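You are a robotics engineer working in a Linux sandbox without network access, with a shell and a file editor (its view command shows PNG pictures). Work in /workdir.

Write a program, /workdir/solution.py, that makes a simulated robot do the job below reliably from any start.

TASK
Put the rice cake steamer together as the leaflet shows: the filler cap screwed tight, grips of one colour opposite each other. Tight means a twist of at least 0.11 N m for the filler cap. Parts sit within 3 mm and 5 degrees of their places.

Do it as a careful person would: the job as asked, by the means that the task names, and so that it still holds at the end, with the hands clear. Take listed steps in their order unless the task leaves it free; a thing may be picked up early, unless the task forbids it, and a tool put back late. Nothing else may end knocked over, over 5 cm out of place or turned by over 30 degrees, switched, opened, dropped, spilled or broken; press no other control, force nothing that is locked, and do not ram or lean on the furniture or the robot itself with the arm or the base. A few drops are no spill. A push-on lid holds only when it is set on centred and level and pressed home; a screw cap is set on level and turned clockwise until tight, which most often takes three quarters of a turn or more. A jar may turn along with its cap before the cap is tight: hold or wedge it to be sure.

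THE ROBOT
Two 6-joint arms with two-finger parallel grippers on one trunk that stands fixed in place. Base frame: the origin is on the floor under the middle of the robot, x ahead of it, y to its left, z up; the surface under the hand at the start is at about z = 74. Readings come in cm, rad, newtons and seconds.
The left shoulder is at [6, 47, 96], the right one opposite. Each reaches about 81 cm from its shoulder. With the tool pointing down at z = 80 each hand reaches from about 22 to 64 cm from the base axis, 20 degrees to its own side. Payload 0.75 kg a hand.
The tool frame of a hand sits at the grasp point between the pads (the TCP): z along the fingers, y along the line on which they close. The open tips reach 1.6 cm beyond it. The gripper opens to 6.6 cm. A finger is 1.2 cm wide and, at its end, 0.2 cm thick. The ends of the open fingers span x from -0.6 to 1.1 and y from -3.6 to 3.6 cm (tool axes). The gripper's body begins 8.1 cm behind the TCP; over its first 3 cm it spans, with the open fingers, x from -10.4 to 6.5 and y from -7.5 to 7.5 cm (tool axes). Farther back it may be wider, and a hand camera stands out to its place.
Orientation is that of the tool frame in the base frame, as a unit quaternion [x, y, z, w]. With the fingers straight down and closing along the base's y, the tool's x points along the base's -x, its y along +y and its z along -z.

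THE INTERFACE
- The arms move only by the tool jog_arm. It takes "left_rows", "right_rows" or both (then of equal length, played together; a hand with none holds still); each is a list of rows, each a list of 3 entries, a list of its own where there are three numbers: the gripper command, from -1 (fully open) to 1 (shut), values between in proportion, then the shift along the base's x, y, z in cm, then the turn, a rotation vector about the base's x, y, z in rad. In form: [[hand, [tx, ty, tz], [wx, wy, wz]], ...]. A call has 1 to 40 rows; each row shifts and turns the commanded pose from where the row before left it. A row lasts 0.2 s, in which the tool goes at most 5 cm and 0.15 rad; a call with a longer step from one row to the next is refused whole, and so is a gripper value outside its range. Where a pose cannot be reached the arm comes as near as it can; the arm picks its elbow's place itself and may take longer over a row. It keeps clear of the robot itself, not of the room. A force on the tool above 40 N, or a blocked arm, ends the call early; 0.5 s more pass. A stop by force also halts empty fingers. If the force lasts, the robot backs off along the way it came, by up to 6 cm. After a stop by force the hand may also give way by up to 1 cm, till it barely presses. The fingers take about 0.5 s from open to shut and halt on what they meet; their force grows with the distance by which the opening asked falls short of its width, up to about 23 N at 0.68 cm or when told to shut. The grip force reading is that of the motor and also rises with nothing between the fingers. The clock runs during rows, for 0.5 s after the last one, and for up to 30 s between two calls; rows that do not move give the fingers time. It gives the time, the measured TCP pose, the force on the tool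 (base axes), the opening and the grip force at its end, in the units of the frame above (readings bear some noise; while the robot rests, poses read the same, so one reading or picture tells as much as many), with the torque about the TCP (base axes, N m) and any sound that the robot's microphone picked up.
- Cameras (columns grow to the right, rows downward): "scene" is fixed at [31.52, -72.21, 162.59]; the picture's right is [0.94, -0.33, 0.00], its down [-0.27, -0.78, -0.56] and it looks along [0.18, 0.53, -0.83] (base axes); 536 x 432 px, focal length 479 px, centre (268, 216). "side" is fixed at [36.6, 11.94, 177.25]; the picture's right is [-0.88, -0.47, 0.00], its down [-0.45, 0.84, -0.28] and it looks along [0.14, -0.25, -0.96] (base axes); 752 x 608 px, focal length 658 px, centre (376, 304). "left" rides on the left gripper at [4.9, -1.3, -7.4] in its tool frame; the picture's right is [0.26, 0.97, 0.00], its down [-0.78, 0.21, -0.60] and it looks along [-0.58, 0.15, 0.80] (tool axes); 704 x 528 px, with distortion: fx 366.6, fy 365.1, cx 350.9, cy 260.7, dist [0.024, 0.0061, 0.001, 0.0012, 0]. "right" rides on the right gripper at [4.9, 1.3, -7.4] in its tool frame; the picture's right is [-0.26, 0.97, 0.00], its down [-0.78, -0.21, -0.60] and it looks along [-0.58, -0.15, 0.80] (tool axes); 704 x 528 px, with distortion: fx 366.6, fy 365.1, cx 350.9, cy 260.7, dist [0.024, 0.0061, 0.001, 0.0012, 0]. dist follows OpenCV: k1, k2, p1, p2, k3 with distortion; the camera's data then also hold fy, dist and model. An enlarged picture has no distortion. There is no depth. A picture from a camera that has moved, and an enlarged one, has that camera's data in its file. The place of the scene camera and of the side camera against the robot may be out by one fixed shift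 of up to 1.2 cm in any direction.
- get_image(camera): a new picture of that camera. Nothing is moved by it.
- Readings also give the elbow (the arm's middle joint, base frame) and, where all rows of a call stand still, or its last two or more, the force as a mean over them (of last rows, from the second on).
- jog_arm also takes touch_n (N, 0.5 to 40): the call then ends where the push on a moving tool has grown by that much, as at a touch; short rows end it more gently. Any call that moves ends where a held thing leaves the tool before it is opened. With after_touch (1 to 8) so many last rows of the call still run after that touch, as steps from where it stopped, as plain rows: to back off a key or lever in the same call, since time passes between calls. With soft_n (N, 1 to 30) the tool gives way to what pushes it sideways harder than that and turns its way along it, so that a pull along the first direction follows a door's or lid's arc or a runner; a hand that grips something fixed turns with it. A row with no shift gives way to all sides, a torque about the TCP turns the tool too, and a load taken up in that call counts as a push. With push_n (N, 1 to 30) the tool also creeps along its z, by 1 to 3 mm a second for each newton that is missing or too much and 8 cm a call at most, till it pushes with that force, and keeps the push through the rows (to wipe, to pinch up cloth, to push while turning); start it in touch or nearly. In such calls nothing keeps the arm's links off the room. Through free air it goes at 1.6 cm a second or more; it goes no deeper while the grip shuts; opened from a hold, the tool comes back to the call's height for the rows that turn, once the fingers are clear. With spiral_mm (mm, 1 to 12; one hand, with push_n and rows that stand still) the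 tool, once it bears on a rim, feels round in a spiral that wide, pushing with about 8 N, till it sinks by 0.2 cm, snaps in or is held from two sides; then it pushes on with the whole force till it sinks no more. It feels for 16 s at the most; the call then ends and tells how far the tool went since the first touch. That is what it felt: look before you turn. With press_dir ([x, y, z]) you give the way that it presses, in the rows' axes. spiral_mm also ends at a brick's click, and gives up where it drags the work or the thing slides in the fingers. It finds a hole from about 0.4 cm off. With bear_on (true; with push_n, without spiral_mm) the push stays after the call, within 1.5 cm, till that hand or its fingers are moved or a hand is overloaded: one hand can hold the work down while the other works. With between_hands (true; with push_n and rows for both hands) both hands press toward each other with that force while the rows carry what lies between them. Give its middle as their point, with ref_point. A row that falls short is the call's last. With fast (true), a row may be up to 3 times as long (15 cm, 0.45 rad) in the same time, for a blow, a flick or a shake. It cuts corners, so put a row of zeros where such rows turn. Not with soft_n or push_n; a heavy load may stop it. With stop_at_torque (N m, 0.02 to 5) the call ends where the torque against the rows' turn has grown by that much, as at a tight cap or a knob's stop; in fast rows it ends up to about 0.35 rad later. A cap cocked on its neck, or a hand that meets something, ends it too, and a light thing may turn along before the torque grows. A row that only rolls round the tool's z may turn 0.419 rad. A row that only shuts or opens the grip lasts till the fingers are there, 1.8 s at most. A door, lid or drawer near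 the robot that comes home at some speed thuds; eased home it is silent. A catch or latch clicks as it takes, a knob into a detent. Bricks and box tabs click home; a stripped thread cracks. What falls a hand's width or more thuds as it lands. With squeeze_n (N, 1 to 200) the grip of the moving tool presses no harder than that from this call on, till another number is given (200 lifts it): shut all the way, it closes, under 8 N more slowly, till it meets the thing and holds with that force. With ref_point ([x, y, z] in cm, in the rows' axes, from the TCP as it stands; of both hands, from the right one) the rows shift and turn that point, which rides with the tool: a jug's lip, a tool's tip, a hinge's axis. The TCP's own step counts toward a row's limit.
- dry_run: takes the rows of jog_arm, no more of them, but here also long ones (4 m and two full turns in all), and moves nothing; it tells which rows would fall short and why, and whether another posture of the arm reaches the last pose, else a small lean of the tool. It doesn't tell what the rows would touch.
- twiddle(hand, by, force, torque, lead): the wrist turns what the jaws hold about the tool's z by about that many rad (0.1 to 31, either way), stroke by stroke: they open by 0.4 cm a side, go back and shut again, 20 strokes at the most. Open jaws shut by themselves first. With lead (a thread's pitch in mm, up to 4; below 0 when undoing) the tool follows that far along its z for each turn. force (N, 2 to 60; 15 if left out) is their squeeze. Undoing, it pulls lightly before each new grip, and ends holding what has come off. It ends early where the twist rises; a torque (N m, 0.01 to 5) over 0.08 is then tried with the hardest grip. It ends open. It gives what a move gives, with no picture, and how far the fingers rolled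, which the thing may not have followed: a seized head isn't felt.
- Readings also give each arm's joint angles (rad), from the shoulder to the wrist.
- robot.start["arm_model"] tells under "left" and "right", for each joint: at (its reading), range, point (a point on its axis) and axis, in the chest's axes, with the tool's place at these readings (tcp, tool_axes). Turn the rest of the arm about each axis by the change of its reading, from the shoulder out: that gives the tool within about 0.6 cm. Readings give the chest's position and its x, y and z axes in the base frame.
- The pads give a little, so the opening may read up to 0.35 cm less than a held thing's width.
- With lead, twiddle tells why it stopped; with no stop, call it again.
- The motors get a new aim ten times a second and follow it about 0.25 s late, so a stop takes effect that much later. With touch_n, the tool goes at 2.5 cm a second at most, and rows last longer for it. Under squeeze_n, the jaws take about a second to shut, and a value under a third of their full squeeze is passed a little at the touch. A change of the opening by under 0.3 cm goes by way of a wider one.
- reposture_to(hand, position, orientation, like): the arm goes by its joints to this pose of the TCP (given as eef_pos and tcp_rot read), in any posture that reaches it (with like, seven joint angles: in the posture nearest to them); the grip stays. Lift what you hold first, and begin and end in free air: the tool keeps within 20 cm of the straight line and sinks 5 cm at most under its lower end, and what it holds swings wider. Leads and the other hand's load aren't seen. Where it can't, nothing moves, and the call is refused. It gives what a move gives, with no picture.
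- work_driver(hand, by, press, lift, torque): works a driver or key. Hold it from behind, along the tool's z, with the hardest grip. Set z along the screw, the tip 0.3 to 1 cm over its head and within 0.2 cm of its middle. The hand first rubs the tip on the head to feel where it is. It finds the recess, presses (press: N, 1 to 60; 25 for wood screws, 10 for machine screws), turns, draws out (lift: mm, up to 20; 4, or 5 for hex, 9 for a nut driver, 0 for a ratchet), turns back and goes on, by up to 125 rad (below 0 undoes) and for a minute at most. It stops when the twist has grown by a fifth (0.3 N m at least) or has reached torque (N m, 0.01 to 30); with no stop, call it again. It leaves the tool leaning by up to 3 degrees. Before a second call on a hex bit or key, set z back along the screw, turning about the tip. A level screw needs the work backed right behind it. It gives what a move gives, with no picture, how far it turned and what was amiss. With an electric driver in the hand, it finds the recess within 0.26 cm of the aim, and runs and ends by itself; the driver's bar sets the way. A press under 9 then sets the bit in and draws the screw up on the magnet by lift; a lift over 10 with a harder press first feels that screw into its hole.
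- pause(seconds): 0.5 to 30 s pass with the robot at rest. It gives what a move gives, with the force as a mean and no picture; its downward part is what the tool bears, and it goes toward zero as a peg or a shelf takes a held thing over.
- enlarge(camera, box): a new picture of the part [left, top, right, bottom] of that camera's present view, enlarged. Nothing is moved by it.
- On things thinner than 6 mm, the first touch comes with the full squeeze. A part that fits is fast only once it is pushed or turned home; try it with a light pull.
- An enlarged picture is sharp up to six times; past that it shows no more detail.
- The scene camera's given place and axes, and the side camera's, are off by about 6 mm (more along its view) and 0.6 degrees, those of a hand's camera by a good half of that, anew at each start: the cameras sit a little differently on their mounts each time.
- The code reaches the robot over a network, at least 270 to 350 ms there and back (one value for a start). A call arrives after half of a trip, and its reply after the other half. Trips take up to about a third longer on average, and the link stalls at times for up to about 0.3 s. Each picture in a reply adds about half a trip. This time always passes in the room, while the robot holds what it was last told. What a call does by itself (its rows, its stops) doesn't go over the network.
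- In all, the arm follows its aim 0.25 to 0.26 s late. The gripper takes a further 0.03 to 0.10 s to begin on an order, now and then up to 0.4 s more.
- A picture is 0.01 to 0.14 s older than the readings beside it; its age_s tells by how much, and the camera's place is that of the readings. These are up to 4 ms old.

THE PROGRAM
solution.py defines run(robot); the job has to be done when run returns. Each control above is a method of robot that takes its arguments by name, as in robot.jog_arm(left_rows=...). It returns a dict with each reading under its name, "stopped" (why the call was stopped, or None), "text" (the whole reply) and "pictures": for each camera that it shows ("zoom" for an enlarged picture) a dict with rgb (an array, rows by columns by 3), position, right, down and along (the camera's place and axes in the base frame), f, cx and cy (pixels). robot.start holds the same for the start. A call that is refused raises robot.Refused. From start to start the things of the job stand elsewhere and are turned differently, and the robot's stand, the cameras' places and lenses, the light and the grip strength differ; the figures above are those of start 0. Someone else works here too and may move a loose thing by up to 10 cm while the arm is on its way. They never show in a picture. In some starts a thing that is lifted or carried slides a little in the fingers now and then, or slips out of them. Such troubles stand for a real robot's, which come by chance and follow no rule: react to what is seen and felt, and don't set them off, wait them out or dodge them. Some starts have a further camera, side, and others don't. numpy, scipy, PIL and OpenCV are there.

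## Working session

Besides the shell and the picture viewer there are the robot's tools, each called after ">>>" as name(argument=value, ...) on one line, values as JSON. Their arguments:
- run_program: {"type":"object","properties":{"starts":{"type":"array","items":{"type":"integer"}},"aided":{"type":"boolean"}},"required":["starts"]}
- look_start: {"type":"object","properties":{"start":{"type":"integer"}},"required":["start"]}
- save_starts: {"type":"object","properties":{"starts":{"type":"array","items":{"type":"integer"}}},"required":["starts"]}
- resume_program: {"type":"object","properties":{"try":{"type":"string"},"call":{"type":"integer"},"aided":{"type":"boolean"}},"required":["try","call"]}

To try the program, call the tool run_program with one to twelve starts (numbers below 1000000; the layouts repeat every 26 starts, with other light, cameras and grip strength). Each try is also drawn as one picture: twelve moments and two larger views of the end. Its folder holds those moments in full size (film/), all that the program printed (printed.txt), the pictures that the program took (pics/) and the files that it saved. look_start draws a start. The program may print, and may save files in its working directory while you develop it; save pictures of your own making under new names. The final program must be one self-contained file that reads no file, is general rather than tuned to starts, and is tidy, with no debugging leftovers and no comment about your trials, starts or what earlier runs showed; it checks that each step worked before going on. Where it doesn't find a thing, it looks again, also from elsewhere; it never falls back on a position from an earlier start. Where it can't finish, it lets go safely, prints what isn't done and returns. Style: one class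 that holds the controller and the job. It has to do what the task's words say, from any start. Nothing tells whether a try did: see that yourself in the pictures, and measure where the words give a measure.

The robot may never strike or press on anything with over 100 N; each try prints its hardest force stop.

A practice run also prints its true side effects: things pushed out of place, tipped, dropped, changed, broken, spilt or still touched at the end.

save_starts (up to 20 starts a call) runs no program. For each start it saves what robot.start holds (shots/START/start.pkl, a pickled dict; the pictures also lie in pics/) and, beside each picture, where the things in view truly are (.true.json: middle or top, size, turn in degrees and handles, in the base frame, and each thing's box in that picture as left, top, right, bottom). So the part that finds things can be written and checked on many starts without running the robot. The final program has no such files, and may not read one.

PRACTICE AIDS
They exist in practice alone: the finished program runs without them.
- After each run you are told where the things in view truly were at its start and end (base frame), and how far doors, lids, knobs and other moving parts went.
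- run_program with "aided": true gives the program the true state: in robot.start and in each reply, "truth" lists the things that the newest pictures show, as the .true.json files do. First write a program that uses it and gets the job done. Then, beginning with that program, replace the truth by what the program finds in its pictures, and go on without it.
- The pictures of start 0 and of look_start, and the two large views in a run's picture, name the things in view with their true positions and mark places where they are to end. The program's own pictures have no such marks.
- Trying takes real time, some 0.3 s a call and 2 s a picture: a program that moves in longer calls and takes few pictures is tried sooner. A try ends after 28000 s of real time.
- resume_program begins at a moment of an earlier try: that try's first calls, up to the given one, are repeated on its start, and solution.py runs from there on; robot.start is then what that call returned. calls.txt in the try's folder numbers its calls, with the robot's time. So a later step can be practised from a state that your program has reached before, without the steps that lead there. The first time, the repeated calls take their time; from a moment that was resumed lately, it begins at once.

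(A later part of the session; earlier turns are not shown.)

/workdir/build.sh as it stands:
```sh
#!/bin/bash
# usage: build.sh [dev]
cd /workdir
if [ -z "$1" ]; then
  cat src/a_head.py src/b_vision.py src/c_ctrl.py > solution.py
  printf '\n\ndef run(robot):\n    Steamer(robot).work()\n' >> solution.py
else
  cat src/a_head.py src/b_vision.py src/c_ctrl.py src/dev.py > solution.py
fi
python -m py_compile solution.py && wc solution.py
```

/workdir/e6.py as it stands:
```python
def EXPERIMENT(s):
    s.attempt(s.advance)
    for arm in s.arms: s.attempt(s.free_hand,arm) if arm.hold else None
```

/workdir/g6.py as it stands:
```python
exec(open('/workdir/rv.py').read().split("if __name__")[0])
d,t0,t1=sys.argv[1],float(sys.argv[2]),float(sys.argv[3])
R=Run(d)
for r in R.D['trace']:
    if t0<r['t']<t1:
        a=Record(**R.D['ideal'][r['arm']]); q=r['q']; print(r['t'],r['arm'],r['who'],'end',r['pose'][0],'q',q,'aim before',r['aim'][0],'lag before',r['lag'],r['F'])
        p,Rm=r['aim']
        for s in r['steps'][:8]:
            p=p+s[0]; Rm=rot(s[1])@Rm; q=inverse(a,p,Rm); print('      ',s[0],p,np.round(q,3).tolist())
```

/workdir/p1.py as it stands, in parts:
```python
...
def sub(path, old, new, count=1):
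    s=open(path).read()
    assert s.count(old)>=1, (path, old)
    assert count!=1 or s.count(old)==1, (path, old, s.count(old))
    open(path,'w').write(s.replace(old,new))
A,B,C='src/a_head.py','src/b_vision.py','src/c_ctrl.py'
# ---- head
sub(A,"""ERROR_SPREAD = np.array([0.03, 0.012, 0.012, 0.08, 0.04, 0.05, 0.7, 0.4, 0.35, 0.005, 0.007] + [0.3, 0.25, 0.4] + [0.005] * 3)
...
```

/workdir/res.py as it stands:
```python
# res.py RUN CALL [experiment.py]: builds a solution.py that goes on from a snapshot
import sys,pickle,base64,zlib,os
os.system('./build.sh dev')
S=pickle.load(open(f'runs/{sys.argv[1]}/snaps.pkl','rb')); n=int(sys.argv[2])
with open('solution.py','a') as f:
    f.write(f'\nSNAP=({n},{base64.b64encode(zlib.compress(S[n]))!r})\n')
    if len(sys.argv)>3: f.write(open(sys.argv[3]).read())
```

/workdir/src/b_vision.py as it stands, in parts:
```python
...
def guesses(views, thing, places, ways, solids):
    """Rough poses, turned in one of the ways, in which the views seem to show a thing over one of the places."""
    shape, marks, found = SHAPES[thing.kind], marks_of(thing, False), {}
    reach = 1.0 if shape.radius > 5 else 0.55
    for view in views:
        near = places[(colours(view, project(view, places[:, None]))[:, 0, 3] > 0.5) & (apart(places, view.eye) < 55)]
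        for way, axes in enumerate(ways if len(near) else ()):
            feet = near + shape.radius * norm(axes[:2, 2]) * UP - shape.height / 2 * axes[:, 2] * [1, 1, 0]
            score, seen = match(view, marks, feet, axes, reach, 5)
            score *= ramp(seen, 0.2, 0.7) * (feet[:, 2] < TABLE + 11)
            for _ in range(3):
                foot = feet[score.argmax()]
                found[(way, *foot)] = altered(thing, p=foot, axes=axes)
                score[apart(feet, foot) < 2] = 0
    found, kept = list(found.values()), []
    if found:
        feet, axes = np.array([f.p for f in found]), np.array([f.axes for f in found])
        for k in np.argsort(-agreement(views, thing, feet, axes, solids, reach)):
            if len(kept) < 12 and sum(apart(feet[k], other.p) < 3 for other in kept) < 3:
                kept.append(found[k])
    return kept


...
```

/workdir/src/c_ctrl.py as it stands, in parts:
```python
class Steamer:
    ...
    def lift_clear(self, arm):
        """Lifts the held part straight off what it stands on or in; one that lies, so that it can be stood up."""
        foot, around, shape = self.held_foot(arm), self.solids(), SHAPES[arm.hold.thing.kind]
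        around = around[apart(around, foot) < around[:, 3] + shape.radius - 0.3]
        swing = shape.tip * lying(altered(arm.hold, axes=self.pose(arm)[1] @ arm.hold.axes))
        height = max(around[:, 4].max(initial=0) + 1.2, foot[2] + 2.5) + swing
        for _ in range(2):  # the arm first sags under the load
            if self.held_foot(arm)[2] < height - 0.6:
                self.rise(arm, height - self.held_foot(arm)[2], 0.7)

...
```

```bash
cd /workdir && python g6.py 030_start616 436 450 2>&1 | cut -c1-260
```

```text
437.5 right steer end [55.76  0.52 78.02] q [ 0.78  1.17  0.63 -0.05  0.83  0.07] aim before [55.38  1.25 79.12] lag before [ 1.    1.    0.63  1.   -1.   -0.59] [-10.2, -11.8, 2.3]
       [0.03 0.11 0.  ] [55.41  1.36 79.12] [0.785, 1.149, 0.64, -0.046, 0.827, 0.07]
       [0.03 0.11 0.  ] [55.43  1.47 79.12] [0.785, 1.15, 0.64, -0.042, 0.82, 0.07]
       [0. 0. 0.] [55.43  1.47 79.12] [0.785, 1.15, 0.64, -0.042, 0.82, 0.07]
438.7 right set_fingers end [55.76  0.66 78.06] q [ 0.78  1.17  0.63 -0.04  0.83  0.07] aim before [55.43  1.47 79.12] lag before [ 1.    1.    1.    1.   -1.   -0.54] [2.3, 1.7, 2.7]
       [0. 0. 0.] [55.43  1.47 79.12] [0.785, 1.15, 0.64, -0.042, 0.82, 0.07]
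440.8 right follow end [55.43  0.4  78.51] q [ 0.78  1.17  0.61 -0.04  0.88  0.07] aim before [55.43  1.47 79.12] lag before [ 1.    1.    1.    1.   -1.   -0.54] [8.6, 8.2, -9.3]
       [0.31 0.43 3.46] [55.75  1.9  82.59] [0.785, 1.1, 0.635, -0.038, 0.84, 0.066]
       [-0.03 -0.04  0.6 ] [55.72  1.86 83.19] [0.785, 1.09, 0.635, -0.038, 0.851, 0.066]
       [0.22 0.21 1.28] [55.94  2.07 84.47] [0.785, 1.08, 0.617, -0.038, 0.862, 0.066]
       [-0.03 -0.03  0.62] [55.91  2.04 85.09] [0.785, 1.07, 0.614, -0.038, 0.874, 0.066]
       [-0.01 -0.02  0.31] [55.9   2.02 85.4 ] [0.785, 1.066, 0.613, -0.038, 0.88, 0.066]
       [0. 0. 0.] [55.9   2.02 85.4 ] [0.785, 1.066, 0.613, -0.038, 0.88, 0.066]
442.6 right follow end [55.12  0.14 78.83] q [ 0.78  1.16  0.59 -0.04  0.93  0.06] aim before [55.68  1.85 83.33] lag before [ 1.   -1.   -1.    1.    1.    0.15] [14.7, 14.0, -13.9]
       [-0.02 -0.03  0.32] [55.66  1.83 83.65] [0.785, 1.097, 0.599, -0.034, 0.894, 0.066]
       [-0.02 -0.03  0.7 ] [55.63  1.8  84.35] [0.785, 1.087, 0.596, -0.034, 0.907, 0.066]
       [-0.03 -0.04  0.68] [55.61  1.76 85.03] [0.785, 1.077, 0.593, -0.034, 0.92, 0.066]
       [-0.01 -0.02  0.34] [55.59  1.74 85.37] [0.785, 1.072, 0.591, -0.034, 0.927, 0.066]
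       [0. 0. 0.] [55.59  1.74 85.37] [0.785, 1.072, 0.591, -0.034, 0.927, 0.066]
445.8 right follow end [54.84 -0.2  78.4 ] q [ 0.78  1.16  0.6  -0.04  0.94  0.06] aim before [54.96  0.76 81.15] lag before [0. 0. 0. 0. 0. 0.] [-9.4, -9.3, -1.1]
       [-0.36 -0.35 -0.08] [54.6   0.41 81.07] [0.783, 1.108, 0.635, -0.04, 0.941, 0.063]
       [-0.16 -0.16  1.12] [54.44  0.24 82.19] [0.783, 1.077, 0.658, -0.04, 0.948, 0.063]
       [-0.16 -0.16  1.12] [54.28  0.08 83.3 ] [0.783, 1.048, 0.677, -0.04, 0.958, 0.063]
       [-0.16 -0.16  1.12] [54.13 -0.09 84.42] [0.783, 1.021, 0.693, -0.04, 0.97, 0.064]
       [-0.16 -0.16  1.12] [53.97 -0.25 85.54] [0.783, 0.996, 0.705, -0.04, 0.984, 0.064]
       [-0.09 -0.23  1.12] [53.88 -0.48 86.66] [0.783, 0.972, 0.713, -0.045, 0.999, 0.064]
       [-0.15 -0.16  1.12] [53.73 -0.64 87.77] [0.783, 0.95, 0.719, -0.045, 1.016, 0.065]
       [0.05 0.04 1.75] [53.78 -0.6  89.53] [0.783, 0.927, 0.71, -0.045, 1.032, 0.065]
447.9 right follow end [54.87 -0.11 80.29] q [ 0.78  1.15  0.57 -0.04  0.99  0.06] aim before [54.96  0.76 81.15] lag before [0. 0. 0. 0. 0. 0.] [13.0, 11.8, -6.8]
       [0.31 0.3  2.3 ] [55.27  1.06 83.45] [0.783, 1.097, 0.59, -0.041, 0.952, 0.064]
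       [-0.03 -0.03  0.62] [55.24  1.03 84.07] [0.783, 1.087, 0.588, -0.041, 0.964, 0.064]
       [-0.03 -0.03  0.62] [55.22  0.99 84.7 ] [0.783, 1.078, 0.585, -0.041, 0.976, 0.064]
       [-0.03 -0.03  0.62] [55.19  0.96 85.32] [0.783, 1.07, 0.58, -0.041, 0.989, 0.064]
       [-0.01 -0.02  0.31] [55.18  0.94 85.63] [0.783, 1.066, 0.577, -0.041, 0.995, 0.064]
       [0. 0. 0.] [55.18  0.94 85.63] [0.783, 1.066, 0.577, -0.041, 0.995, 0.064]
449.2 right follow end [54.85 -0.14 80.77] q [ 0.78  1.14  0.57 -0.04  1.    0.06] aim before [55.25  1.05 85.03] lag before [ 0.13 -1.   -1.   -1.    1.    0.22] [7.5, 7.1, -6.3]
       [-0.03 -0.03  0.61] [55.23  1.02 85.64] [0.783, 1.076, 0.558, -0.039, 1.006, 0.064]
       [0. 0. 0.] [55.23  1.02 85.64] [0.783, 1.076, 0.558, -0.039, 1.006, 0.064]
```

```bash
cd /workdir && python - <<'E'
exec(open('p1.py').read().split('# ---- head')[0])
sub(C,"for _ in range(2):  # the arm first sags under the load","for _ in range(4):  # the arm first sags under the load")
sub(C,"""        for _ in range(2):
            if arm.hold:
                seat, foot""","""        for _ in range(3):
            if arm.hold:
                seat, foot""")
E
python res.py 025_start616 186 e6.py; cat src/b_vision.py
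```

```text
  1915  12497 102019 solution.py


# ---------------------------------------------------------------- seeing

def ramp(value, low, high):
    return np.clip((value - low) / (high - low), 0, 1)


# Each cue is a function of log(red/green), log(blue/green) and log brightness, with the
# table's colour taken as grey. It falls by 1 or more across a clear edge of its kind.
CUES = {
    'red': lambda u, v, light: ramp(u - np.maximum(v, 0), 0.3, 0.6),
    'green': lambda u, v, light: ramp(-u, 0.25, 0.5),
    'purple': lambda u, v, light: ramp(v, 0.4, 0.7),
    'yellow': lambda u, v, light: ramp(v, -0.05, -0.22) * ramp(abs(u), 0.22, 0.13),
    'brass': lambda u, v, light: ramp(v, -0.05, -0.3),
    'metal': lambda u, v, light: ramp(v - u, 0.04, 0.18) * ramp(abs(u + v), 0.35, 0.2),
    'dark': lambda u, v, light: -light / 0.55,
    'bright': lambda u, v, light: light / 0.25,
}
# The edges that show of each kind: cue (None for the thing's own colour), radius, lower and upper end.
OUTLINES = {
    'pot': [('bright', 9.8, 8.5, 8.5), ('dark', 9.27, 8.5, 8.5), ('metal', 9.8, 8.5, 8.5)],
    'guard': [('metal', 9.1, 0.42, 0.42), ('dark', 0.88, 0.42, 2.48)],
    'lid': [('metal', 9.8, 1.33, 1.33), ('dark', 0.935, 3.07, 3.07), ('brass', 1.66, 1.33, 2.0)],
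    'nozzle': [('dark', 0.615, 4.47, 4.47)],
    'neck': [('dark', 0.935, 1.74, 1.74)],
    'cap': [('red', 1.72, 0.12, 1.8)],
    'seal': [('dark', 1.88, 0.1, 1.1), ('dark', -1.01, 0.1, 1.1)],
    'tube': [('dark', 0.97, 12.0, 12.0), ('yellow', 1.38, 0.12, 12.0), ('bright', 1.36, 12.0, 12.0)],
    'grip': [(None, 1.83, 0.12, 5.5), ('dark', 1.45, 5.5, 5.5)],
}


def cue(name, colour):
    red, green, blue = np.moveaxis(np.log(colour[..., :3] + 8), -1, 0)
    return CUES[name](red - green, blue - green, (red + green + blue) / 3)


def marks_of(thing, detail=True):
    """What shows of a thing, as (cue, radius, low, high, centres) in its own frame.

    A mark is the outline of a cylinder, of a hole (radius below 0) or of a flat disc.
    With detail, a disc's last mark tells how it is turned.
    """
    marks = [(name or thing.colour, *sizes, np.zeros((1, 3))) for name, *sizes in OUTLINES[thing.kind]]
    if thing.load or (thing.seat and thing.kind in ('seal', 'grip')):
        marks = marks[:1]
    if thing.load:
        name, radius, low, high = OUTLINES['cap'][0]
        marks.append((name, radius, low + FLANGE_TOP, high + FLANGE_TOP, np.zeros((1, 3))))
    if detail and thing.kind == 'guard':
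        marks.append(('dark', DOT_RADIUS, 0, 0, np.vstack([ring(r, GUARD_PLATE, count) for r, count in GUARD_DOTS])))
    if detail and thing.kind == 'lid':
        marks.append((*OUTLINES['nozzle' if thing.load < 5 else 'seal'][0], ring(NOZZLE_CIRCLE, LID_PLATE, 4)))
    return marks


def contour(mark, eye, density):
    """Samples of a mark as seen from each eye (thing's frame): point, outward, along, shows."""
    _, radius, low, high, centres = mark
    sign, radius = np.sign(radius), abs(radius)
    count = int(np.clip(density * np.sqrt(radius), 4, 4 * density))
    out = np.tile(ring(1.0, 0, count, 0.1), (len(centres), 1))
    rim = np.repeat(centres, count, 0) + radius * out
    sight = eye[:, None] - rim
    facing = sign * (sight * out).sum(-1) > 0
    if low == high:
        parts = [(rim + high * UP, out, np.cross(UP, out), sight[..., 2] > high + 0.15 * norm(sight, axis=-1))]
    else:
        parts = []
        for z, other, way in ((high, low, 1), (low, high, -1)):
            shows = facing != (way * (sight[..., 2] - z) > 0)
            if sign < 0:
                through = rim + sight * ((other - z) / (sight[..., 2:] - z + 1e-6))
                shows &= apart(through, centres[0]) < radius
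            parts.append((rim + z * UP, (sign * out + way * UP) / 2 ** 0.5, np.cross(UP, out), shows))
        if sign > 0 and high - low > radius:
            levels = np.linspace(low, high, int(density * np.sqrt(high - low) / 4) + 2)[1:-1]
            distance = np.hypot(eye[:, :1], eye[:, 1:2])
            spread = np.arccos(np.minimum(radius / (distance + 1e-6), 1)) * np.repeat([-1, 1], len(levels))
            side = heading(np.arctan2(eye[:, 1:2], eye[:, :1]) + spread)
            parts.append((radius * side + np.tile(levels, 2)[:, None] * UP, side, UP, distance + 0 * spread > radius))
    vectors = [np.concatenate([np.broadcast_to(part[k], part[3].shape + (3,)) for part in parts], 1)
               for k in range(3)]
    return *vectors, np.concatenate([part[3] for part in parts], 1)


def project(view, points):
    x = (points - view.eye) @ view.axes
    depth = np.maximum(x[..., 2], 0.2)
    x, y = np.clip(x[..., 0] / depth, -3, 3), np.clip(x[..., 1] / depth, -3, 3)
    k1, k2, p1, p2, _ = view.dist
    r2 = x * x + y * y
    k = 1 + r2 * (k1 + k2 * np.minimum(r2, 2))
    return np.stack([x * k + 2 * p1 * x * y + p2 * (r2 + 2 * x * x),
                     y * k + 2 * p2 * x * y + p1 * (r2 + 2 * y * y)], -1) * view.focal + view.centre


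def colours(view, pixels):
    """Balanced red, green and blue at rows of pixels, and last whether the view is clear there."""
    found = cv2.remap(view.image, pixels.astype(np.float32), None, cv2.INTER_LINEAR)
    return found * np.float32([*view.arm.balance, 1])


def cover(view, points, margin):
    """Marks the outline of a convex body, given in pixels, as not clear."""
    hull = cv2.convexHull(np.clip(points, -9000, 9000).astype(np.int32))
    hidden = cv2.fillConvexPoly(np.zeros(view.image.shape[:2], np.uint8), hull, 1)
    view.image[cv2.polylines(hidden, [hull], True, 1, 2 * margin) > 0, 3] = 0


def camera_of(picture):
    axes = np.array([picture[key] for key in ('right', 'down', 'along')]).T
    return np.array(picture['position']), Rotation.from_matrix(axes).as_matrix()


def make_view(arm, picture, opening):
    """A hand camera's picture with the fingers masked, and the motor angles at which it was taken."""
    rgb = cv2.GaussianBlur(np.float32(picture['rgb']), (0, 0), 0.6)
    eye, axes = camera_of(picture)
    R = axes @ arm.ideal.mount[1].T
    view = Record(
        arm=arm, q=inverse(arm.ideal, eye - R @ arm.ideal.mount[0], R),
        image=np.dstack([rgb, np.ones(rgb.shape[:2], np.float32)]),
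        focal=np.array([picture['f'], picture.get('fy', picture['f'])]),
        centre=np.array([picture['cx'], picture['cy']]) - 0.5, dist=picture.get('dist', np.zeros(5)))
    view.eye, view.axes = arm.mount
    for side in (-1, 1):
        tip, root = (project(view, np.array([(x, side * (opening / 2 + y), FINGER_END - back)
                                             for x in (-0.55, 0.55 + 0.3 * back) for y in (0, 0.25 + 0.5 * back)]))
                     for back in (0, 5))
        cover(view, np.vstack([tip, tip + 8 * (root - tip)]), 7)
    place_camera(view)
    return view


def altered(record, **changes):
    return Record(**{**vars(record), **changes})


def place_camera(view):
    view.p, view.R = forward(view.arm, view.q)
    view.eye, view.axes = view.p + view.R @ view.arm.mount[0], view.R @ view.arm.mount[1]


def blocked(points, eye, solids):
    """Which points an upright cylinder (x, y, bore, radius, top) hides from the eye."""
    hidden = np.zeros(points.shape[:-1], bool)
    sight = eye - points
    level = (sight[..., :2] ** 2).sum(-1) + 1e-9
    for x, y, bore, radius, top in solids:
        to = np.array([x, y]) - points[..., :2]
        middle = (to * sight[..., :2]).sum(-1) / level
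        half = middle ** 2 - ((to ** 2).sum(-1) - radius ** 2) / level
        enter, leave = middle - np.sqrt(abs(half)), middle + np.sqrt(abs(half))
        share = np.where(enter > 0, enter, leave if bore > 0 else 0)
        hidden |= (half > 0) & (leave > 0) & (share < 1) & (points[..., 2] + share * sight[..., 2] < top - 0.1)
    return hidden


def match(view, marks, places, axes, reach, density=12, solids=()):
    """For each pose of a thing, how well its marks fit the picture, and how much of them is in view.

    The picture is compared at reach inside and outside each edge.
    """
    axes = np.broadcast_to(axes, places.shape + (3,))
    eye = np.einsum('hi,hij->hj', view.eye - places, axes)
    total, seen, whole = np.zeros((3, len(places)))
    for mark in marks:
        point, out, _, shows = contour(mark, eye, density)
        step = min(reach, 0.6 * abs(mark[1]), 0.25 if mark[0] == 'bright' else reach)
        inner, outer = (places[:, None] + (point + way * step * out) @ axes.swapaxes(1, 2) for way in (-1, 1))
        inside, outside = colours(view, project(view, inner)), colours(view, project(view, outer))
        clear = shows & (inside[..., 3] + outside[..., 3] > 1.99) & ~blocked(outer, view.eye, solids)
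        weight = 1 / np.sqrt(shows.sum(1) + 1.0)
        total += weight * (clear * np.clip(cue(mark[0], inside) - cue(mark[0], outside), -0.3, 1)).sum(1)
        seen += weight * clear.sum(1)
        whole += weight * shows.sum(1)
    return total / (seen + 1e-6), seen / (whole + 1e-6)


def edges(view, marks, p, axes, span, solids=()):
    """Looks across each sample of the marks for its edge, up to span units off.

    A unit is a pixel, or GRAIN on the thing if that is more. Gives the samples (thing's frame),
    their normals (units per pixel) and edge pixels, and which were found.
    """
    steps = np.arange(-span - 3, span + 3.1, 0.5)
    found = []
    for mark in marks:
        point, out, along, shows = (part[0] for part in contour(mark, ((view.eye - p) @ axes)[None], 30))
        point, out, along = point[shows], out[shows], along[shows]
        if not len(point):
            continue
        at, outward, ahead = (project(view, p + (point + 0.02 * way) @ axes.T) for way in (0, out, along))
        unit = np.clip(GRAIN * view.focal[0] / norm(p + point @ axes.T - view.eye, axis=1), 1, 4)[:, None]
        normal = (ahead - at)[:, ::-1] * [1, -1]
        normal *= unit * (np.sign(((outward - at) * normal).sum(1)) / (norm(normal, axis=1) + 1e-9))[:, None]
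        profile = colours(view, at[:, None] + steps[:, None] * normal[:, None])
        value, slope = cue(mark[0], profile), norm(profile[:, 2:, :3] - profile[:, :-2, :3], axis=-1)
        fall = np.clip(value[:, :-8] - value[:, 8:], 0, 1)[:, 1:-1]
        peak = (slope[:, 4:-4] >= slope[:, 3:-5]) & (slope[:, 4:-4] > slope[:, 5:-3])
        merit = peak * (fall > 0.3) * fall * np.sqrt(slope[:, 4:-4]) / (1 + (steps[5:-5] / span) ** 2)
        rows, best = np.arange(len(at)), merit.argmax(1) + 4
        before, top, after = (slope[rows, best + k] for k in (-1, 0, 1))
        offset = steps[best + 1] + 0.25 * np.clip((after - before) / (2 * top - before - after + 1e-6), -1, 1)
        clear = profile[:, len(steps) // 2 - 6:len(steps) // 2 + 7, 3].min(1) > 0.99
        clear &= ~blocked(p + (point + 0.1 * out) @ axes.T, view.eye, solids)
        hit = (merit.max(1) > 0) & (profile[rows, best + 4, 3] > 0.99)
        found.append([part[clear] for part in (point, normal / unit ** 2, at + offset[:, None] * normal, hit)])
    nothing = [np.zeros((0, k)) for k in (3, 2, 2)] + [np.zeros(0, bool)]
    return [np.concatenate(part) for part in zip(nothing, *found)]


def nudge(p, axes, change, frame, pivot):
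    """Poses shifted by change[..., :3] and turned by change[..., 3:] about the pivot, in the frame's axes."""
    turned = Rotation.from_rotvec(change[..., 3:] @ frame.T).as_matrix()
    return pivot + turned @ (p - pivot) + change[..., :3] @ frame.T, turned @ axes


def fit(view, marks, p, axes, spread, frame=np.eye(3), pivot=None, solids=(), spans=(6, 3, 2)):
    """Draws a pose onto the edges in the picture. spread: how far each shift and turn may go.

    The result has the pose, the share of the edges in view that agree, and their count.
    """
    pivot, free = p if pivot is None else pivot, np.flatnonzero(spread)
    scale, x = np.eye(6)[free] * spread, np.zeros(len(free))
    for span in spans:
        point, normal, pixel, hit = edges(view, marks, *nudge(p, axes, x @ scale, frame, pivot), span, solids)

        def misses(x):
            place, turned = nudge(p, axes, x @ scale, frame, pivot)
            return ((project(view, place + point @ turned.T) - pixel) * normal).sum(1)[hit]

        if hit.sum() < 8:
            return Record(p=p, axes=axes, share=0.0, count=0)
        for _ in range(4):
            miss = misses(x)
            slope = np.array([misses(x + 1e-3 * unit) - miss for unit in np.eye(len(x))]) / 1e-3
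            weight = 1 / (1 + (miss / (0.25 * span)) ** 2)
            x = x - np.linalg.solve((slope * weight) @ slope.T + np.eye(len(x)), slope @ (weight * miss) + x)
    good = (abs(misses(x)) < 1.2).sum()
    place, turned = nudge(p, axes, x @ scale, frame, pivot)
    return Record(p=place, axes=turned, share=good / len(hit), count=good)


def scan(view, marks, p, axes, reach, widths, frame=np.eye(3), pivot=None, solids=()):
    """The best pose on a grid of changes. widths: {index of a shift or turn: (half-width, step)}."""
    grid = np.meshgrid(*(step * np.arange(-round(half / step), round(half / step) + 1)
                         for half, step in widths.values()))
    change = np.zeros((grid[0].size, 6))
    change[:, list(widths)] = np.stack([values.ravel() for values in grid], 1)
    places, turned = nudge(p, axes, change, frame, p if pivot is None else pivot)
    score, seen = match(view, marks, places, turned, reach, 10, solids)
    best = (score * ramp(seen, 0.0, 0.3) * (2 + seen)).argmax()
    return Record(p=places[best], axes=turned[best], score=score[best], seen=seen[best])


def settle(view, thing, pose, solids, rise, lean):
    """Makes a thing's rough pose exact; for a disc, also how it is turned."""
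    spread = [0.5, 0.5, rise, lean, lean, 0.15 * lying(thing)]
    turns = {'guard': (np.pi / 8, 0.015), 'lid': (np.pi / 4, 0.04)}
    if thing.kind in turns:
        pose = fit(view, marks_of(thing, False), pose.p, pose.axes, [0.5, 0.5, 0, 0, 0, 0], solids=solids)
        pose = scan(view, marks_of(thing)[-1:], pose.p, pose.axes, 0.25,
                    {0: (0.24, 0.12), 1: (0.24, 0.12), 5: turns[thing.kind]}, pose.axes, solids=solids)
        spread[5], solids = 0.1, [*solids, *nozzles_of(altered(thing, p=pose.p, axes=pose.axes))]
    spans = (3, 2) if thing.kind == 'guard' and not lean else (6, 3, 2)
    return fit(view, marks_of(thing), pose.p, pose.axes, spread, solids=solids, spans=spans)


def measure(view, thing, within, solids=(), rise=0.0, lean=0.0):
    """The pose of a thing that stands within some distance of where it is thought to be."""
    widths = dict.fromkeys((0, 1), (within, max(0.15, within / 12)))
    found = scan(view, marks_of(thing, False), thing.p, thing.axes, 0.25, widths, solids=solids)
    pose = settle(view, thing, found, solids, rise, lean)
    if pose.share < 0.7:  # a shadow or a glare may have led the scan astray
        pose = max(pose, settle(view, thing, thing, solids, rise, lean), key=lambda pose: pose.count)
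    return altered(pose, score=found.score, seen=found.seen)


def freedom(thing):
    """How unsure a thing's height and lean are: not at all in its seat or flat on the table or the rack."""
    level = thing.p[2] < TABLE + 0.3 + RACK_BOARD * (thing.kind == 'tube') and lean_of(thing) < 0.02
    if thing.seat or level or lying(thing):
        return 0.0, 0.0
    return (0.4, 0.05) if SHAPES[thing.kind].radius > 5 or fallen(thing) else (0.2, 0.0)


def measure_held(view, thing, hold):
    """The pose of a part between the fingers, where it can slide and pivot about the line of the pads."""
    p, axes = view.p + view.R @ hold.foot, view.R @ hold.axes
    about = dict(frame=view.R, pivot=view.p + SHAPES[thing.kind].pad * view.R[:, 2],
                 solids=nozzles_of(altered(thing, p=p, axes=axes)))
    pivots = 0.002 if thing.kind == 'cap' else 0.03
    marks, spread = marks_of(thing), [0.2, 0.08, 0.15, 0.003, pivots, 0.02]
    if thing.kind in ('cap', 'tube', 'grip'):
        view = altered(view, image=np.dstack([view.image[..., :3], np.ones_like(view.image[..., 3])]))
    found = scan(view, marks, p, axes, 0.15, {0: (0.8, 0.16), 2: (0.8, 0.2), 4: (5 * pivots, 0.04)}, **about)
    kept, slid = (fit(view, marks, *start, spread, spans=(9, 5, 3), **about)
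                  for start in ((p, axes), (found.p, found.axes)))
    return slid if slid.count > 1.1 * kept.count + 2 else kept


def measure_sleeve(view, thing, entry, solids):
    """How far up its tube a grip is, by the band of its colour on the side that faces the camera."""
    shape, step = SHAPES[thing.kind], 0.1
    heights, length = np.arange(-1, entry + shape.height + 1, step), round((shape.height + 0.6) / step)
    side = heading(bearing(view.eye - thing.p) + np.linspace(-0.5, 0.5, 7))
    points = thing.p + shape.radius * side + heights[:, None, None] * UP
    found = colours(view, project(view, points))
    clear = (found[..., 3] > 0.99) & ~blocked(points, view.eye, solids)
    coloured = clear * cue(thing.colour, found)
    low = np.convolve((2 * coloured - clear).mean(1), np.ones(length), 'valid').argmax()
    return Record(p=thing.p + heights[low] * UP, axes=thing.axes, share=coloured[low:low + length].mean(),
                  sits=heights[low] < 1.0)


def measure_seated(view, thing, entry, solids):
    """The pose of a part that may be stuck askew or up to entry over its seat, and whether it sits."""
    if thing.kind == 'grip':
        return measure_sleeve(view, thing, entry, solids)
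    if SHAPES[thing.kind].radius > 5:
        pose, most_lean = measure(view, thing, 1.0, solids, rise=0.6, lean=0.1), 0.035
    else:
        marks, lean = marks_of(thing), 0.03 * (thing.kind == 'tube')
        found = scan(view, marks, thing.p + entry / 2 * UP, np.eye(3), 0.2, {2: (entry / 2 + 0.3, 0.1)}, solids=solids)
        pose, most_lean = fit(view, marks, found.p, found.axes, [0.04, 0.04, 0.3, lean, lean, 0], solids=solids), 0.08
    near = abs(pose.p[2] - thing.p[2]) < 0.35 and apart(pose.p, thing.p) < 0.7
    return altered(pose, sits=near and pose.axes[2, 2] > np.cos(most_lean))


def level_grid(low, high, step, z):
    x, y = np.meshgrid(np.arange(low[0], high[0], step), np.arange(low[1], high[1], step))
    return np.c_[x.ravel(), y.ravel(), np.full(x.size, z)]


def starting_places(kind):
    return level_grid(*FIELD, 0.35, TABLE + RACK_BOARD * (kind == 'tube'))


def resting_places(thing, solids, low, high):
    """A grid of the places where a thing could rest. A disc may lie at any height.

    A small part lies on the table or on a broad solid, also about a thin one.
    """
    radius = SHAPES[thing.kind].radius
    if radius > 5:
        heights = [thing.p[2]] if thing.seat or thing.kind == 'pot' else TABLE + np.arange(0, 9, 2.8)
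        return np.vstack([level_grid(low, high, 1.2, z) for z in heights])
    places = level_grid(low, high, 0.6, TABLE)
    for solid in sorted(solids, key=lambda solid: solid[4]):
        distance, (bore, outer, top) = apart(places, solid), solid[2:]
        if bore < 0 and radius < outer - 1:
            places[distance < outer - radius + 0.6, 2] = top
        inner = 0.5 if outer < radius - 0.3 else bore + 0.6 - radius
        places = places[(places[:, 2] > top - 0.3) | (distance < inner) | (distance > outer + radius - 0.6)]
    return places


def attitudes(thing):
    """The ways in which a thing may stand, then those in which it may lean or lie."""
    shape = SHAPES[thing.kind]
    if thing.seat or thing.kind == 'pot':
        return [[thing.axes]]
    leans = (np.pi / 2,) if shape.height > shape.radius else (0.17, 0.35, 0.52, 0.7)
    return [[np.eye(3)], [rot(axis) for lean in leans for axis in ring(lean, 0, int(6 + 18 * np.sin(lean)))]]


def detect(view, thing, places, least=0.5):
    """Where among the places (a fine level grid) something like the thing stands upright, best first."""
    marks = marks_of(thing, detail=False)
    name, radius, _, top, centres = marks[0]
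    kept = []
    for first in range(0, len(places), 20000):
        part = places[first:first + 20000]
        score, seen = match(view, [(name, radius, top, top, centres)], part, np.eye(3), 0.35, 3)
        kept.append(part[(score > 0.3) & (seen > 0.45)])
    places = np.vstack(kept)[:30000]
    if not len(places):
        return []
    score, seen = match(view, marks, places, np.eye(3), 0.3)
    score, found = score * ramp(seen, 0.2, 0.6), []
    while score.max() > least and len(found) < 8:
        found.append(Record(p=places[score.argmax()], score=score.max(), seen=seen[score.argmax()]))
        score[apart(places, found[-1].p) < 1.5 * SHAPES[thing.kind].radius] = 0
    return found


def agreement(views, thing, places, axes, solids, reach=0.3):
    """How well all views together show a thing at each of the places, past the solids."""
    total, weights = np.zeros((2, len(places)))
    for view in views:
        score, seen = match(view, marks_of(thing, False), places, axes, reach, solids=solids)
        weight = ramp(seen, 0.3, 0.9) * np.minimum(30 / norm(places - view.eye, axis=1), 1) ** 2
        total, weights = total + score * weight, weights + weight
    return total / (weights + 0.15)


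def find(views, thing, places, count, solids):
    """The places, at most so many, where the views show such a thing standing."""
    places = np.array([f.p for view in views for f in detect(view, thing, places[apart(places, view.eye) < 62], 0.4)])
    if not len(places):
        return []
    score, found = agreement(views, thing, places, np.eye(3), solids), []
    while score.max() > 0.38 and len(found) < count:
        found.append(places[score.argmax()])
        score[apart(places, found[-1]) < 1.7 * SHAPES[thing.kind].radius] = 0
    return found


def guesses(views, thing, places, ways, solids):
    """Rough poses, turned in one of the ways, in which the views seem to show a thing over one of the places."""
    shape, marks, found = SHAPES[thing.kind], marks_of(thing, False), {}
    reach = 1.0 if shape.radius > 5 else 0.55
    for view in views:
        near = places[(colours(view, project(view, places[:, None]))[:, 0, 3] > 0.5) & (apart(places, view.eye) < 55)]
        for way, axes in enumerate(ways if len(near) else ()):
            feet = near + shape.radius * norm(axes[:2, 2]) * UP - shape.height / 2 * axes[:, 2] * [1, 1, 0]
            score, seen = match(view, marks, feet, axes, reach, 5)
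            score *= ramp(seen, 0.2, 0.7) * (feet[:, 2] < TABLE + 11)
            for _ in range(3):
                foot = feet[score.argmax()]
                found[(way, *foot)] = altered(thing, p=foot, axes=axes)
                score[apart(feet, foot) < 2] = 0
    found, kept = list(found.values()), []
    if found:
        feet, axes = np.array([f.p for f in found]), np.array([f.axes for f in found])
        for k in np.argsort(-agreement(views, thing, feet, axes, solids, reach)):
            if len(kept) < 12 and sum(apart(feet[k], other.p) < 3 for other in kept) < 3:
                kept.append(found[k])
    return kept


def recognise(views, thing, places, solids):
    """The pose, upright or not, in which the views show a thing over one of the places; None if they do not."""
    best, most = None, 0.1 if thing.seat else 0.22
    for ways in attitudes(thing):
        for guess in guesses(views, thing, places, ways, solids) if most < 0.55 else ():
            view = max(views, key=lambda view: agreement([view], guess, guess.p[None], guess.axes, solids, 0.6))
            rise, lean = freedom(guess)
            rough = fit(view, marks_of(guess, False), guess.p, guess.axes,
                        [0.8, 0.8, 2 * rise, 2 * lean, 2 * lean, 0.2 * lying(guess)], solids=solids, spans=(14, 8, 4))
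            pose = measure(view, altered(guess, p=rough.p, axes=rough.axes), 0.3, solids, rise, lean)
            merit = pose.share * agreement(views, guess, pose.p[None], pose.axes, solids)[0] - 0.06 * bool(rise)
            if pose.share > 0.45 and pose.seen > 0.35 and merit > most:
                best, most = pose, merit
    return best


def white_balance(views):
    """The gains that make the table grey."""
    places = level_grid((42, -45), (72, 45), 1.0, TABLE)[None]
    found = np.vstack([cv2.remap(view.image, np.float32(project(view, places)), None, cv2.INTER_LINEAR)[0]
                       for view in views])
    found = np.log(found[found[:, 3] > 0.99, :3] + 1)
    return np.exp(np.median(found.mean(1, keepdims=True) - found, 0))


def table_edge(views, start, outward, along):
    """How far the table's colour goes on from a line (start + along) in the direction outward."""
    steps = np.arange(0, 60, 0.5)
    places = start + steps[:, None, None] * outward + along
    found = np.hstack([colours(view, project(view, places)) * (apart(places, view.eye) < 55)[..., None]
                       for view in views])
    logs = np.log(found[..., :3] + 8)
    grey = norm(logs - logs.mean(-1, keepdims=True), axis=-1) < 0.07
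    clear = found[..., 3] > 0.99
    ended = (grey & clear).sum(1) <= 0.35 * clear.sum(1)
    return steps[np.argmax(np.r_[ended[:-2] & ended[1:-1], True])]


def sightings_of(view, thing, p, axes=np.eye(3)):
    """Rays, in the camera's axes, to the landmarks of a thing that the view shows at p."""
    if thing.kind == 'guard':
        points, error = ring(GUARD_DOTS[-1][0], GUARD_PLATE, 8), 0.0012
    elif thing.kind == 'lid':
        points, error = ring(NOZZLE_CIRCLE, SHAPES['lid'].height, 4), 0.002
    else:
        points, error = [SHAPES[thing.kind].height * (0.5 if thing.kind in ('cap', 'seal') else 1) * UP], 0.003
    foot = TABLE + RACK_BOARD * (thing.kind == 'tube')
    return [Record(view=view, label=f'{thing.kind} {thing.colour}', height=foot + point[2], error=error,
                   ray=(p + axes @ point - view.eye) @ view.axes) for point in points]


def calibrate(arms, views, sightings, tolerances):
    """Finds the arms' errors with which all views agree on where the landmarks are.

    Sightings are paired with their nearest likes, under ever tighter tolerances; the tool
    is taken to be within some millimetres of where it reads. Gives the typical miss.
    """
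    rays, heights, errors = (np.array([getattr(s, key) for s in sightings]) for key in ('ray', 'height', 'error'))
    source = np.array([[view is s.view for view in views].index(True) for s in sightings])
    labels, errors = np.array([s.label for s in sightings]), errors * norm(rays, axis=1)
    read = np.array([forward(view.arm.ideal, view.q)[0] for view in views])

    def landmarks(x):
        for arm, part in zip(arms, x.reshape(len(arms), -1)):
            set_errors(arm, part * ERROR_SPREAD)
        for view in views:
            place_camera(view)
        eyes = np.array([view.eye for view in views])[source]
        ways = np.einsum('nij,nj->ni', np.array([view.axes for view in views])[source], rays)
        return eyes + ways * ((heights - eyes[:, 2]) / ways[:, 2])[:, None]

    def misses(x):
        places = landmarks(x)
        return np.r_[((places[a] - places[b])[:, :2] / spread).ravel(), np.ravel([view.p for view in views] - read)]

    x = np.concatenate([arm.errors / ERROR_SPREAD for arm in arms])
    for tolerance in tolerances:
        places = landmarks(x)
        distance = apart(places[:, None], places[None]) + 1e3 * (labels[:, None] != labels[None])
        nearest = np.zeros(distance.shape, bool)
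        for index in np.unique(source):
            members = np.flatnonzero(source == index)
            nearest[np.arange(len(places)), members[distance[:, members].argmin(1)]] = True
        paired = nearest & nearest.T & (distance < 3 * tolerance + 0.3)
        a, b = np.nonzero(np.triu(paired, 1))
        spread = np.sqrt(errors[a] ** 2 + errors[b] ** 2 + (tolerance / 2) ** 2)[:, None]
        for _ in range(3):
            miss = misses(x)
            slope = np.array([misses(x + 1e-3 * unit) - miss for unit in np.eye(len(x))]) / 1e-3
            trust = 4 / paired.sum(1)[a] / (1 + (miss[:2 * len(a)].reshape(-1, 2) ** 2).sum(1) / 2)
            weight = np.r_[np.repeat(trust, 2), np.full(read.size, 30 / len(views))]
            x = x - np.linalg.solve((slope * weight) @ slope.T + np.eye(len(x)), slope @ (weight * miss) + x)
    places = landmarks(x)
    return np.median(apart(places[a], places[b])) if len(a) else np.inf
```

>>> resume_program(try="025_start616", call=186, aided=true)

```text
start 616: the program ran to its end; ended at 483 s after 38 calls; force stops 1, the hardest at 40 N; side effects: none; picture: runs/031_start616/film.png
truly, at the start (base frame, cm): steamer pot middle [59.9, 19.8, 78.2], turned -92.0 degrees; splash guard middle [68.8, -15.7, 75.3], turned -114.0 degrees; steamer lid middle [55.4, 41.3, 76.9], turned -179.0 degrees; rubber seal middle [34.3, 23.3, 74.6], turned -54.0 degrees; bamboo tube middle [41.5, -2.9, 81.2], turned -82.0 degrees; woven grip middle [70.2, 38.8, 76.7], turned 87.0 degrees; rubber seal middle [45.2, 20.8, 74.6], turned -64.0 degrees; bamboo tube middle [42.4, -8.8, 81.2], turned -82.0 degrees; woven grip middle [37.1, 56.1, 76.7], turned -57.0 degrees; rubber seal middle [37.8, 14.8, 74.6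], turned 11.0 degrees; bamboo tube middle [43.3, -14.8, 81.2], turned -82.0 degrees; woven grip middle [49.3, 57.6, 76.7], turned -88.0 degrees; rubber seal middle [42.0, 4.6, 74.6], turned -86.0 degrees; bamboo tube middle [44.1, -20.7, 81.2], turned -82.0 degrees; woven grip middle [34.8, 67.1, 76.7], turned 0.0 degrees; filler cap middle [33.5, -18.7, 74.9], turned 133.0 degrees
truly, at the end (base frame, cm): steamer pot middle [52.5, -36.2, 78.2], turned -97.0 degrees; splash guard middle [52.6, -36.2, 79.9], turned -164.0 degrees; steamer lid middle [59.6, -15.5, 76.9], turned 169.0 degrees; rubber seal middle [34.3, 23.3, 74.6], turned -54.0 degrees; bamboo tube middle [41.5, -2.9, 81.2], turned -82.0 degrees; woven grip middle [70.2, 38.8, 76.7], turned 87.0 degrees; rubber seal middle [45.2, 20.8, 74.6], turned -64.0 degrees; bamboo tube middle [42.4, -8.8, 81.2], turned -82.0 degrees; woven grip middle [37.1, 56.1, 76.7], turned -57.0 degrees; rubber seal middle [37.8, 14.8, 74.6], turned 11.0 degrees; bamboo tube middle [43.3, -14.8, 81.2], turned -82.0 degrees; woven grip middle [49.3, 57.6, 76.7], turned -88.0 degrees; rubber seal middle [42.0, 4.6, 74.6], turned -86.0 degrees; bamboo tube middle [44.1, -20.7, 81.2], turned -82.0 degrees; woven grip middle [34.8, 67.1, 76.7], turned 0.0 degrees; filler cap middle [33.5, -18.7, 74.9], turned 133.0 degrees
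Setback: the right arm was stopped: stopped in row 3 (right hand): the force on the tool passed its limit at 40 N (the readings are from after the stop); the commanded pose is now the measured one
```

```bash
cd /workdir && cat runs/031_start616/log.txt | cut -c1-220; python g6.py 031_start616 439 460 2>&1 | cut -c1-260
```

```text
416 -- call 186
419   #1 see confirm pot (52.63 -36.20 74.00) chg (0.04 -0.04 0.00) err (0.13 0.00 0.05) lean 0.0/0.0 sh 0.96 n 144 sc 0.89 seen 0.54
419 INSTALL right lid (55.92 0.70 74.00) > (52.59 -36.16 81.50) tilt 28 swing 0 0 effort 7.7
429   #2 see confirm lid (56.02 0.75 74.00) chg (0.10 0.05 0.00) err (0.22 0.05 0.00) lean 0.0/0.0 sh 0.88 n 146 sc 0.76 seen 0.69
432   #3 see confirm lid (56.06 0.76 74.00) chg (0.04 0.01 0.00) err (0.26 0.06 0.00) lean 0.0/0.0 sh 0.80 n 93 sc 0.70 seen 0.67
438   steer True from (-0.08 -0.17 0.59) to (-0.10 -0.10 -0.25) 3s rot 0.2 F [-12.4, -11.7, 1.7] 
444   #4 held pick lid (55.46 0.33 76.07) chg (0.16 -0.01 0.06) err (0.17 -0.07 0.06) lean 2.9/3.0 sh 0.82 n 80 
444   open 2.36
446   jog right STOP stopped in row 3 (right hand): the force on the tool passed its limit at 40 N (the reading roll 0.07 (54.72 -0.29 78.58) F [-9.0, -8.9, -2.7] tau 0.01 open 2.36
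446 SETBACK RuntimeError('the right arm was stopped: stopped in row 3 (right hand): the force on the tool passed its limit at 40 N (the readings are from after the stop); the commanded pose is now the measured one') []
456   #5 held put_down lid (59.87 -15.39 76.77) chg (0.24 0.13 -0.00) err (0.24 -0.02 0.06) lean 5.2/5.0 sh 0.86 n 65 
473   steer True from (0.13 0.07 0.98) to (0.03 0.01 0.07) 14s rot 0.4 F [-0.2, 0.7, 7.7] true (59.60 -15.50 74.00) tilt 0.0
479   #6 see put_down lid (59.77 -15.49 74.00) chg (-0.05 0.00 0.00) err (0.17 0.01 0.00) lean 0.0/0.0 sh 0.82 n 133 sc 0.76 seen 0.70
483 END real 77
440.8 right follow end [55.51  0.45 79.06] q [ 0.78  1.15  0.62 -0.05  0.88  0.07] aim before [55.35  1.32 78.92] lag before [ 0.93  1.    0.16  1.   -1.    0.3 ] [5.9, 5.7, -9.1]
       [0.46 0.61 3.77] [55.82  1.93 82.69] [0.787, 1.095, 0.644, -0.048, 0.828, 0.072]
       [-0.02 -0.03  0.62] [55.79  1.9  83.31] [0.787, 1.085, 0.644, -0.048, 0.839, 0.072]
       [0.11 0.1  0.99] [55.91  2.   84.3 ] [0.787, 1.075, 0.634, -0.048, 0.85, 0.072]
       [-0.02 -0.04  0.62] [55.88  1.96 84.92] [0.787, 1.065, 0.632, -0.048, 0.861, 0.072]
       [-0.01 -0.02  0.31] [55.87  1.95 85.23] [0.787, 1.06, 0.63, -0.048, 0.867, 0.072]
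       [0. 0. 0.] [55.87  1.95 85.23] [0.787, 1.06, 0.63, -0.048, 0.867, 0.072]
442.2 right follow end [55.24  0.23 79.04] q [ 0.78  1.15  0.62 -0.05  0.9   0.07] aim before [55.77  1.84 83.89] lag before [ 0.74 -1.   -1.    0.32  1.   -0.12] [11.6, 11.3, -11.6]
       [-0.03 -0.04  0.67] [55.74  1.8  84.55] [0.787, 1.079, 0.609, -0.048, 0.892, 0.072]
       [-0.03 -0.04  0.67] [55.72  1.76 85.22] [0.787, 1.069, 0.606, -0.048, 0.905, 0.072]
       [0. 0. 0.] [55.72  1.76 85.22] [0.787, 1.069, 0.606, -0.048, 0.905, 0.072]
443.7 right follow end [55.23  0.27 79.91] q [ 0.79  1.15  0.59 -0.05  0.94  0.07] aim before [55.54  1.58 83.83] lag before [ 0.8  -1.   -1.   -0.55  1.    0.47] [10.7, 9.7, -11.5]
       [-0.03 -0.04  0.68] [55.51  1.54 84.51] [0.787, 1.079, 0.602, -0.048, 0.921, 0.072]
       [-0.03 -0.04  0.68] [55.48  1.5  85.19] [0.787, 1.07, 0.598, -0.048, 0.935, 0.072]
       [0. 0. 0.] [55.48  1.5  85.19] [0.787, 1.07, 0.598, -0.048, 0.935, 0.072]
446.5 right follow end [54.72 -0.29 78.58] q [ 0.78  1.15  0.63 -0.05  0.93  0.07] aim before [54.82  0.67 81.32] lag before [0. 0. 0. 0. 0. 0.] [-9.0, -8.9, -2.7]
       [-0.36 -0.37 -0.08] [54.46  0.3  81.24] [0.784, 1.089, 0.666, -0.045, 0.925, 0.066]
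       [-0.16 -0.17  1.14] [54.3   0.13 82.38] [0.784, 1.059, 0.688, -0.045, 0.934, 0.066]
       [-0.16 -0.17  1.14] [54.14 -0.04 83.52] [0.784, 1.03, 0.706, -0.045, 0.945, 0.067]
       [-0.16 -0.17  1.14] [53.99 -0.21 84.66] [0.784, 1.004, 0.72, -0.045, 0.958, 0.067]
       [-0.16 -0.17  1.14] [53.83 -0.38 85.8 ] [0.784, 0.979, 0.731, -0.045, 0.972, 0.067]
       [-0.15 -0.17  1.14] [53.68 -0.54 86.94] [0.784, 0.955, 0.738, -0.045, 0.989, 0.067]
       [0.04 0.03 1.78] [53.72 -0.51 88.72] [0.784, 0.929, 0.733, -0.045, 1.004, 0.067]
       [-0.16 -0.18  1.14] [53.56 -0.69 89.86] [0.784, 0.908, 0.735, -0.045, 1.023, 0.068]
448.6 right follow end [54.68 -0.29 80.35] q [ 0.78  1.13  0.61 -0.04  0.98  0.07] aim before [54.82  0.67 81.32] lag before [0. 0. 0. 0. 0. 0.] [8.2, 8.6, -6.6]
       [0.31 0.3  2.29] [55.13  0.97 83.61] [0.785, 1.079, 0.621, -0.046, 0.936, 0.069]
       [-0.03 -0.03  0.62] [55.11  0.94 84.23] [0.785, 1.069, 0.619, -0.046, 0.948, 0.069]
       [-0.03 -0.03  0.62] [55.08  0.91 84.85] [0.785, 1.061, 0.615, -0.046, 0.961, 0.069]
       [-0.03 -0.03  0.62] [55.06  0.87 85.48] [0.785, 1.052, 0.611, -0.046, 0.973, 0.069]
       [-0.01 -0.02  0.31] [55.04  0.85 85.79] [0.785, 1.048, 0.608, -0.046, 0.98, 0.069]
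       [0. 0. 0.] [55.04  0.85 85.79] [0.785, 1.048, 0.608, -0.046, 0.98, 0.069]
450.0 right follow end [54.59 -0.34 80.86] q [ 0.78  1.12  0.61 -0.04  0.99  0.07] aim before [55.06  0.87 85.06] lag before [ 0.01 -1.   -1.   -0.84  1.    0.52] [3.6, 3.9, -6.8]
       [-0.01 -0.02  0.36] [55.05  0.85 85.43] [0.785, 1.06, 0.596, -0.046, 0.987, 0.069]
       [-0.01 -0.02  0.36] [55.03  0.83 85.79] [0.785, 1.055, 0.593, -0.046, 0.995, 0.069]
       [0. 0. 0.] [55.03  0.83 85.79] [0.785, 1.055, 0.593, -0.046, 0.995, 0.069]
455.7 right follow end [ 59.2  -15.63  80.64] q [ 0.55  0.8   1.28 -0.05  0.55  0.08] aim before [54.97  0.77 85.56] lag before [-0.12 -1.   -1.   -0.83  1.    0.57] [0.7, 1.0, 0.9]
       [-0.03 -0.04  0.73] [54.94  0.73 86.29] [0.785, 1.047, 0.591, -0.046, 1.01, 0.069]
       [-0.03 -0.04  0.73] [54.91  0.69 87.02] [0.785, 1.039, 0.582, -0.046, 1.027, 0.069]
       [ 0.13 -0.78 -0.59] [55.04 -0.09 86.42] [0.775, 1.014, 0.649, -0.046, 0.99, 0.069]
       [ 0.32 -1.1  -0.07] [55.36 -1.19 86.36] [0.759, 0.973, 0.734, -0.046, 0.941, 0.069]
       [ 0.34 -1.11 -0.06] [55.7 -2.3 86.3] [0.744, 0.938, 0.806, -0.048, 0.898, 0.069]
       [ 0.32 -1.1  -0.06] [56.02 -3.4  86.24] [0.728, 0.907, 0.868, -0.048, 0.86, 0.069]
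       [ 0.33 -1.1  -0.06] [56.36 -4.5  86.18] [0.712, 0.88, 0.924, -0.048, 0.825, 0.071]
       [ 0.33 -1.1  -0.05] [56.68 -5.6  86.13] [0.696, 0.856, 0.975, -0.048, 0.793, 0.071]
458.1 right follow end [ 59.51 -15.53  78.8 ] q [ 0.55  0.88  1.16 -0.05  0.67  0.06] aim before [ 58.93 -15.17  81.24] lag before [-1.  1.  1. -1. -1.  1.] [-11.3, -5.8, -0.5]
       [0.3  0.22 0.15] [ 59.23 -14.95  81.39] [0.551, 0.8, 1.252, -0.049, 0.572, 0.07]
       [ 0.13 -0.02 -0.64] [ 59.35 -14.97  80.75] [0.55, 0.827, 1.212, -0.047, 0.616, 0.068]
       [ 0.11  0.   -0.64] [ 59.47 -14.96  80.12] [0.549, 0.856, 1.169, -0.046, 0.66, 0.066]
       [ 0.05  0.02 -0.32] [ 59.52 -14.94  79.8 ] [0.549, 0.871, 1.147, -0.045, 0.682, 0.065]
       [0. 0. 0.] [ 59.52 -14.94  79.8 ] [0.549, 0.871, 1.147, -0.045, 0.682, 0.065]
459.6 right steer end [ 59.66 -15.44  78.55] q [ 0.55  0.89  1.16 -0.04  0.66  0.06] aim before [ 59.62 -14.89  79.93] lag before [-1.  1. -1.  1.  1. -1.] [-1.7, -0.1, 0.5]
       [-0.02 -0.   -0.18] [ 59.6  -14.89  79.75] [0.549, 0.87, 1.152, -0.047, 0.668, 0.058]
       [-0.02 -0.   -0.18] [ 59.58 -14.89  79.58] [0.549, 0.871, 1.157, -0.047, 0.659, 0.058]
       [0. 0. 0.] [ 59.58 -14.89  79.58] [0.549, 0.871, 1.157, -0.047, 0.659, 0.058]
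```

```bash
cd /workdir && ./build.sh && cp solution.py final_v2.py && grep -nE "truth|open\(|pickle|log\(.*'|EXPERIMENT|SNAP" solution.py | head; python -m pyflakes solution.py 2>&1 | head; awk 'length>120' solution.py | wc -l; tail -5 solution.py; ls runs | grep -E "start10(0[6-9]|1[0-7])$"
```

```text
 1818 12090 94502 solution.py
python3.13: No module named pyflakes
0
        print('Not done: ' + ', '.join(undone) if undone else 'The steamer is put together.')


def run(robot):
    Steamer(robot).work()
```

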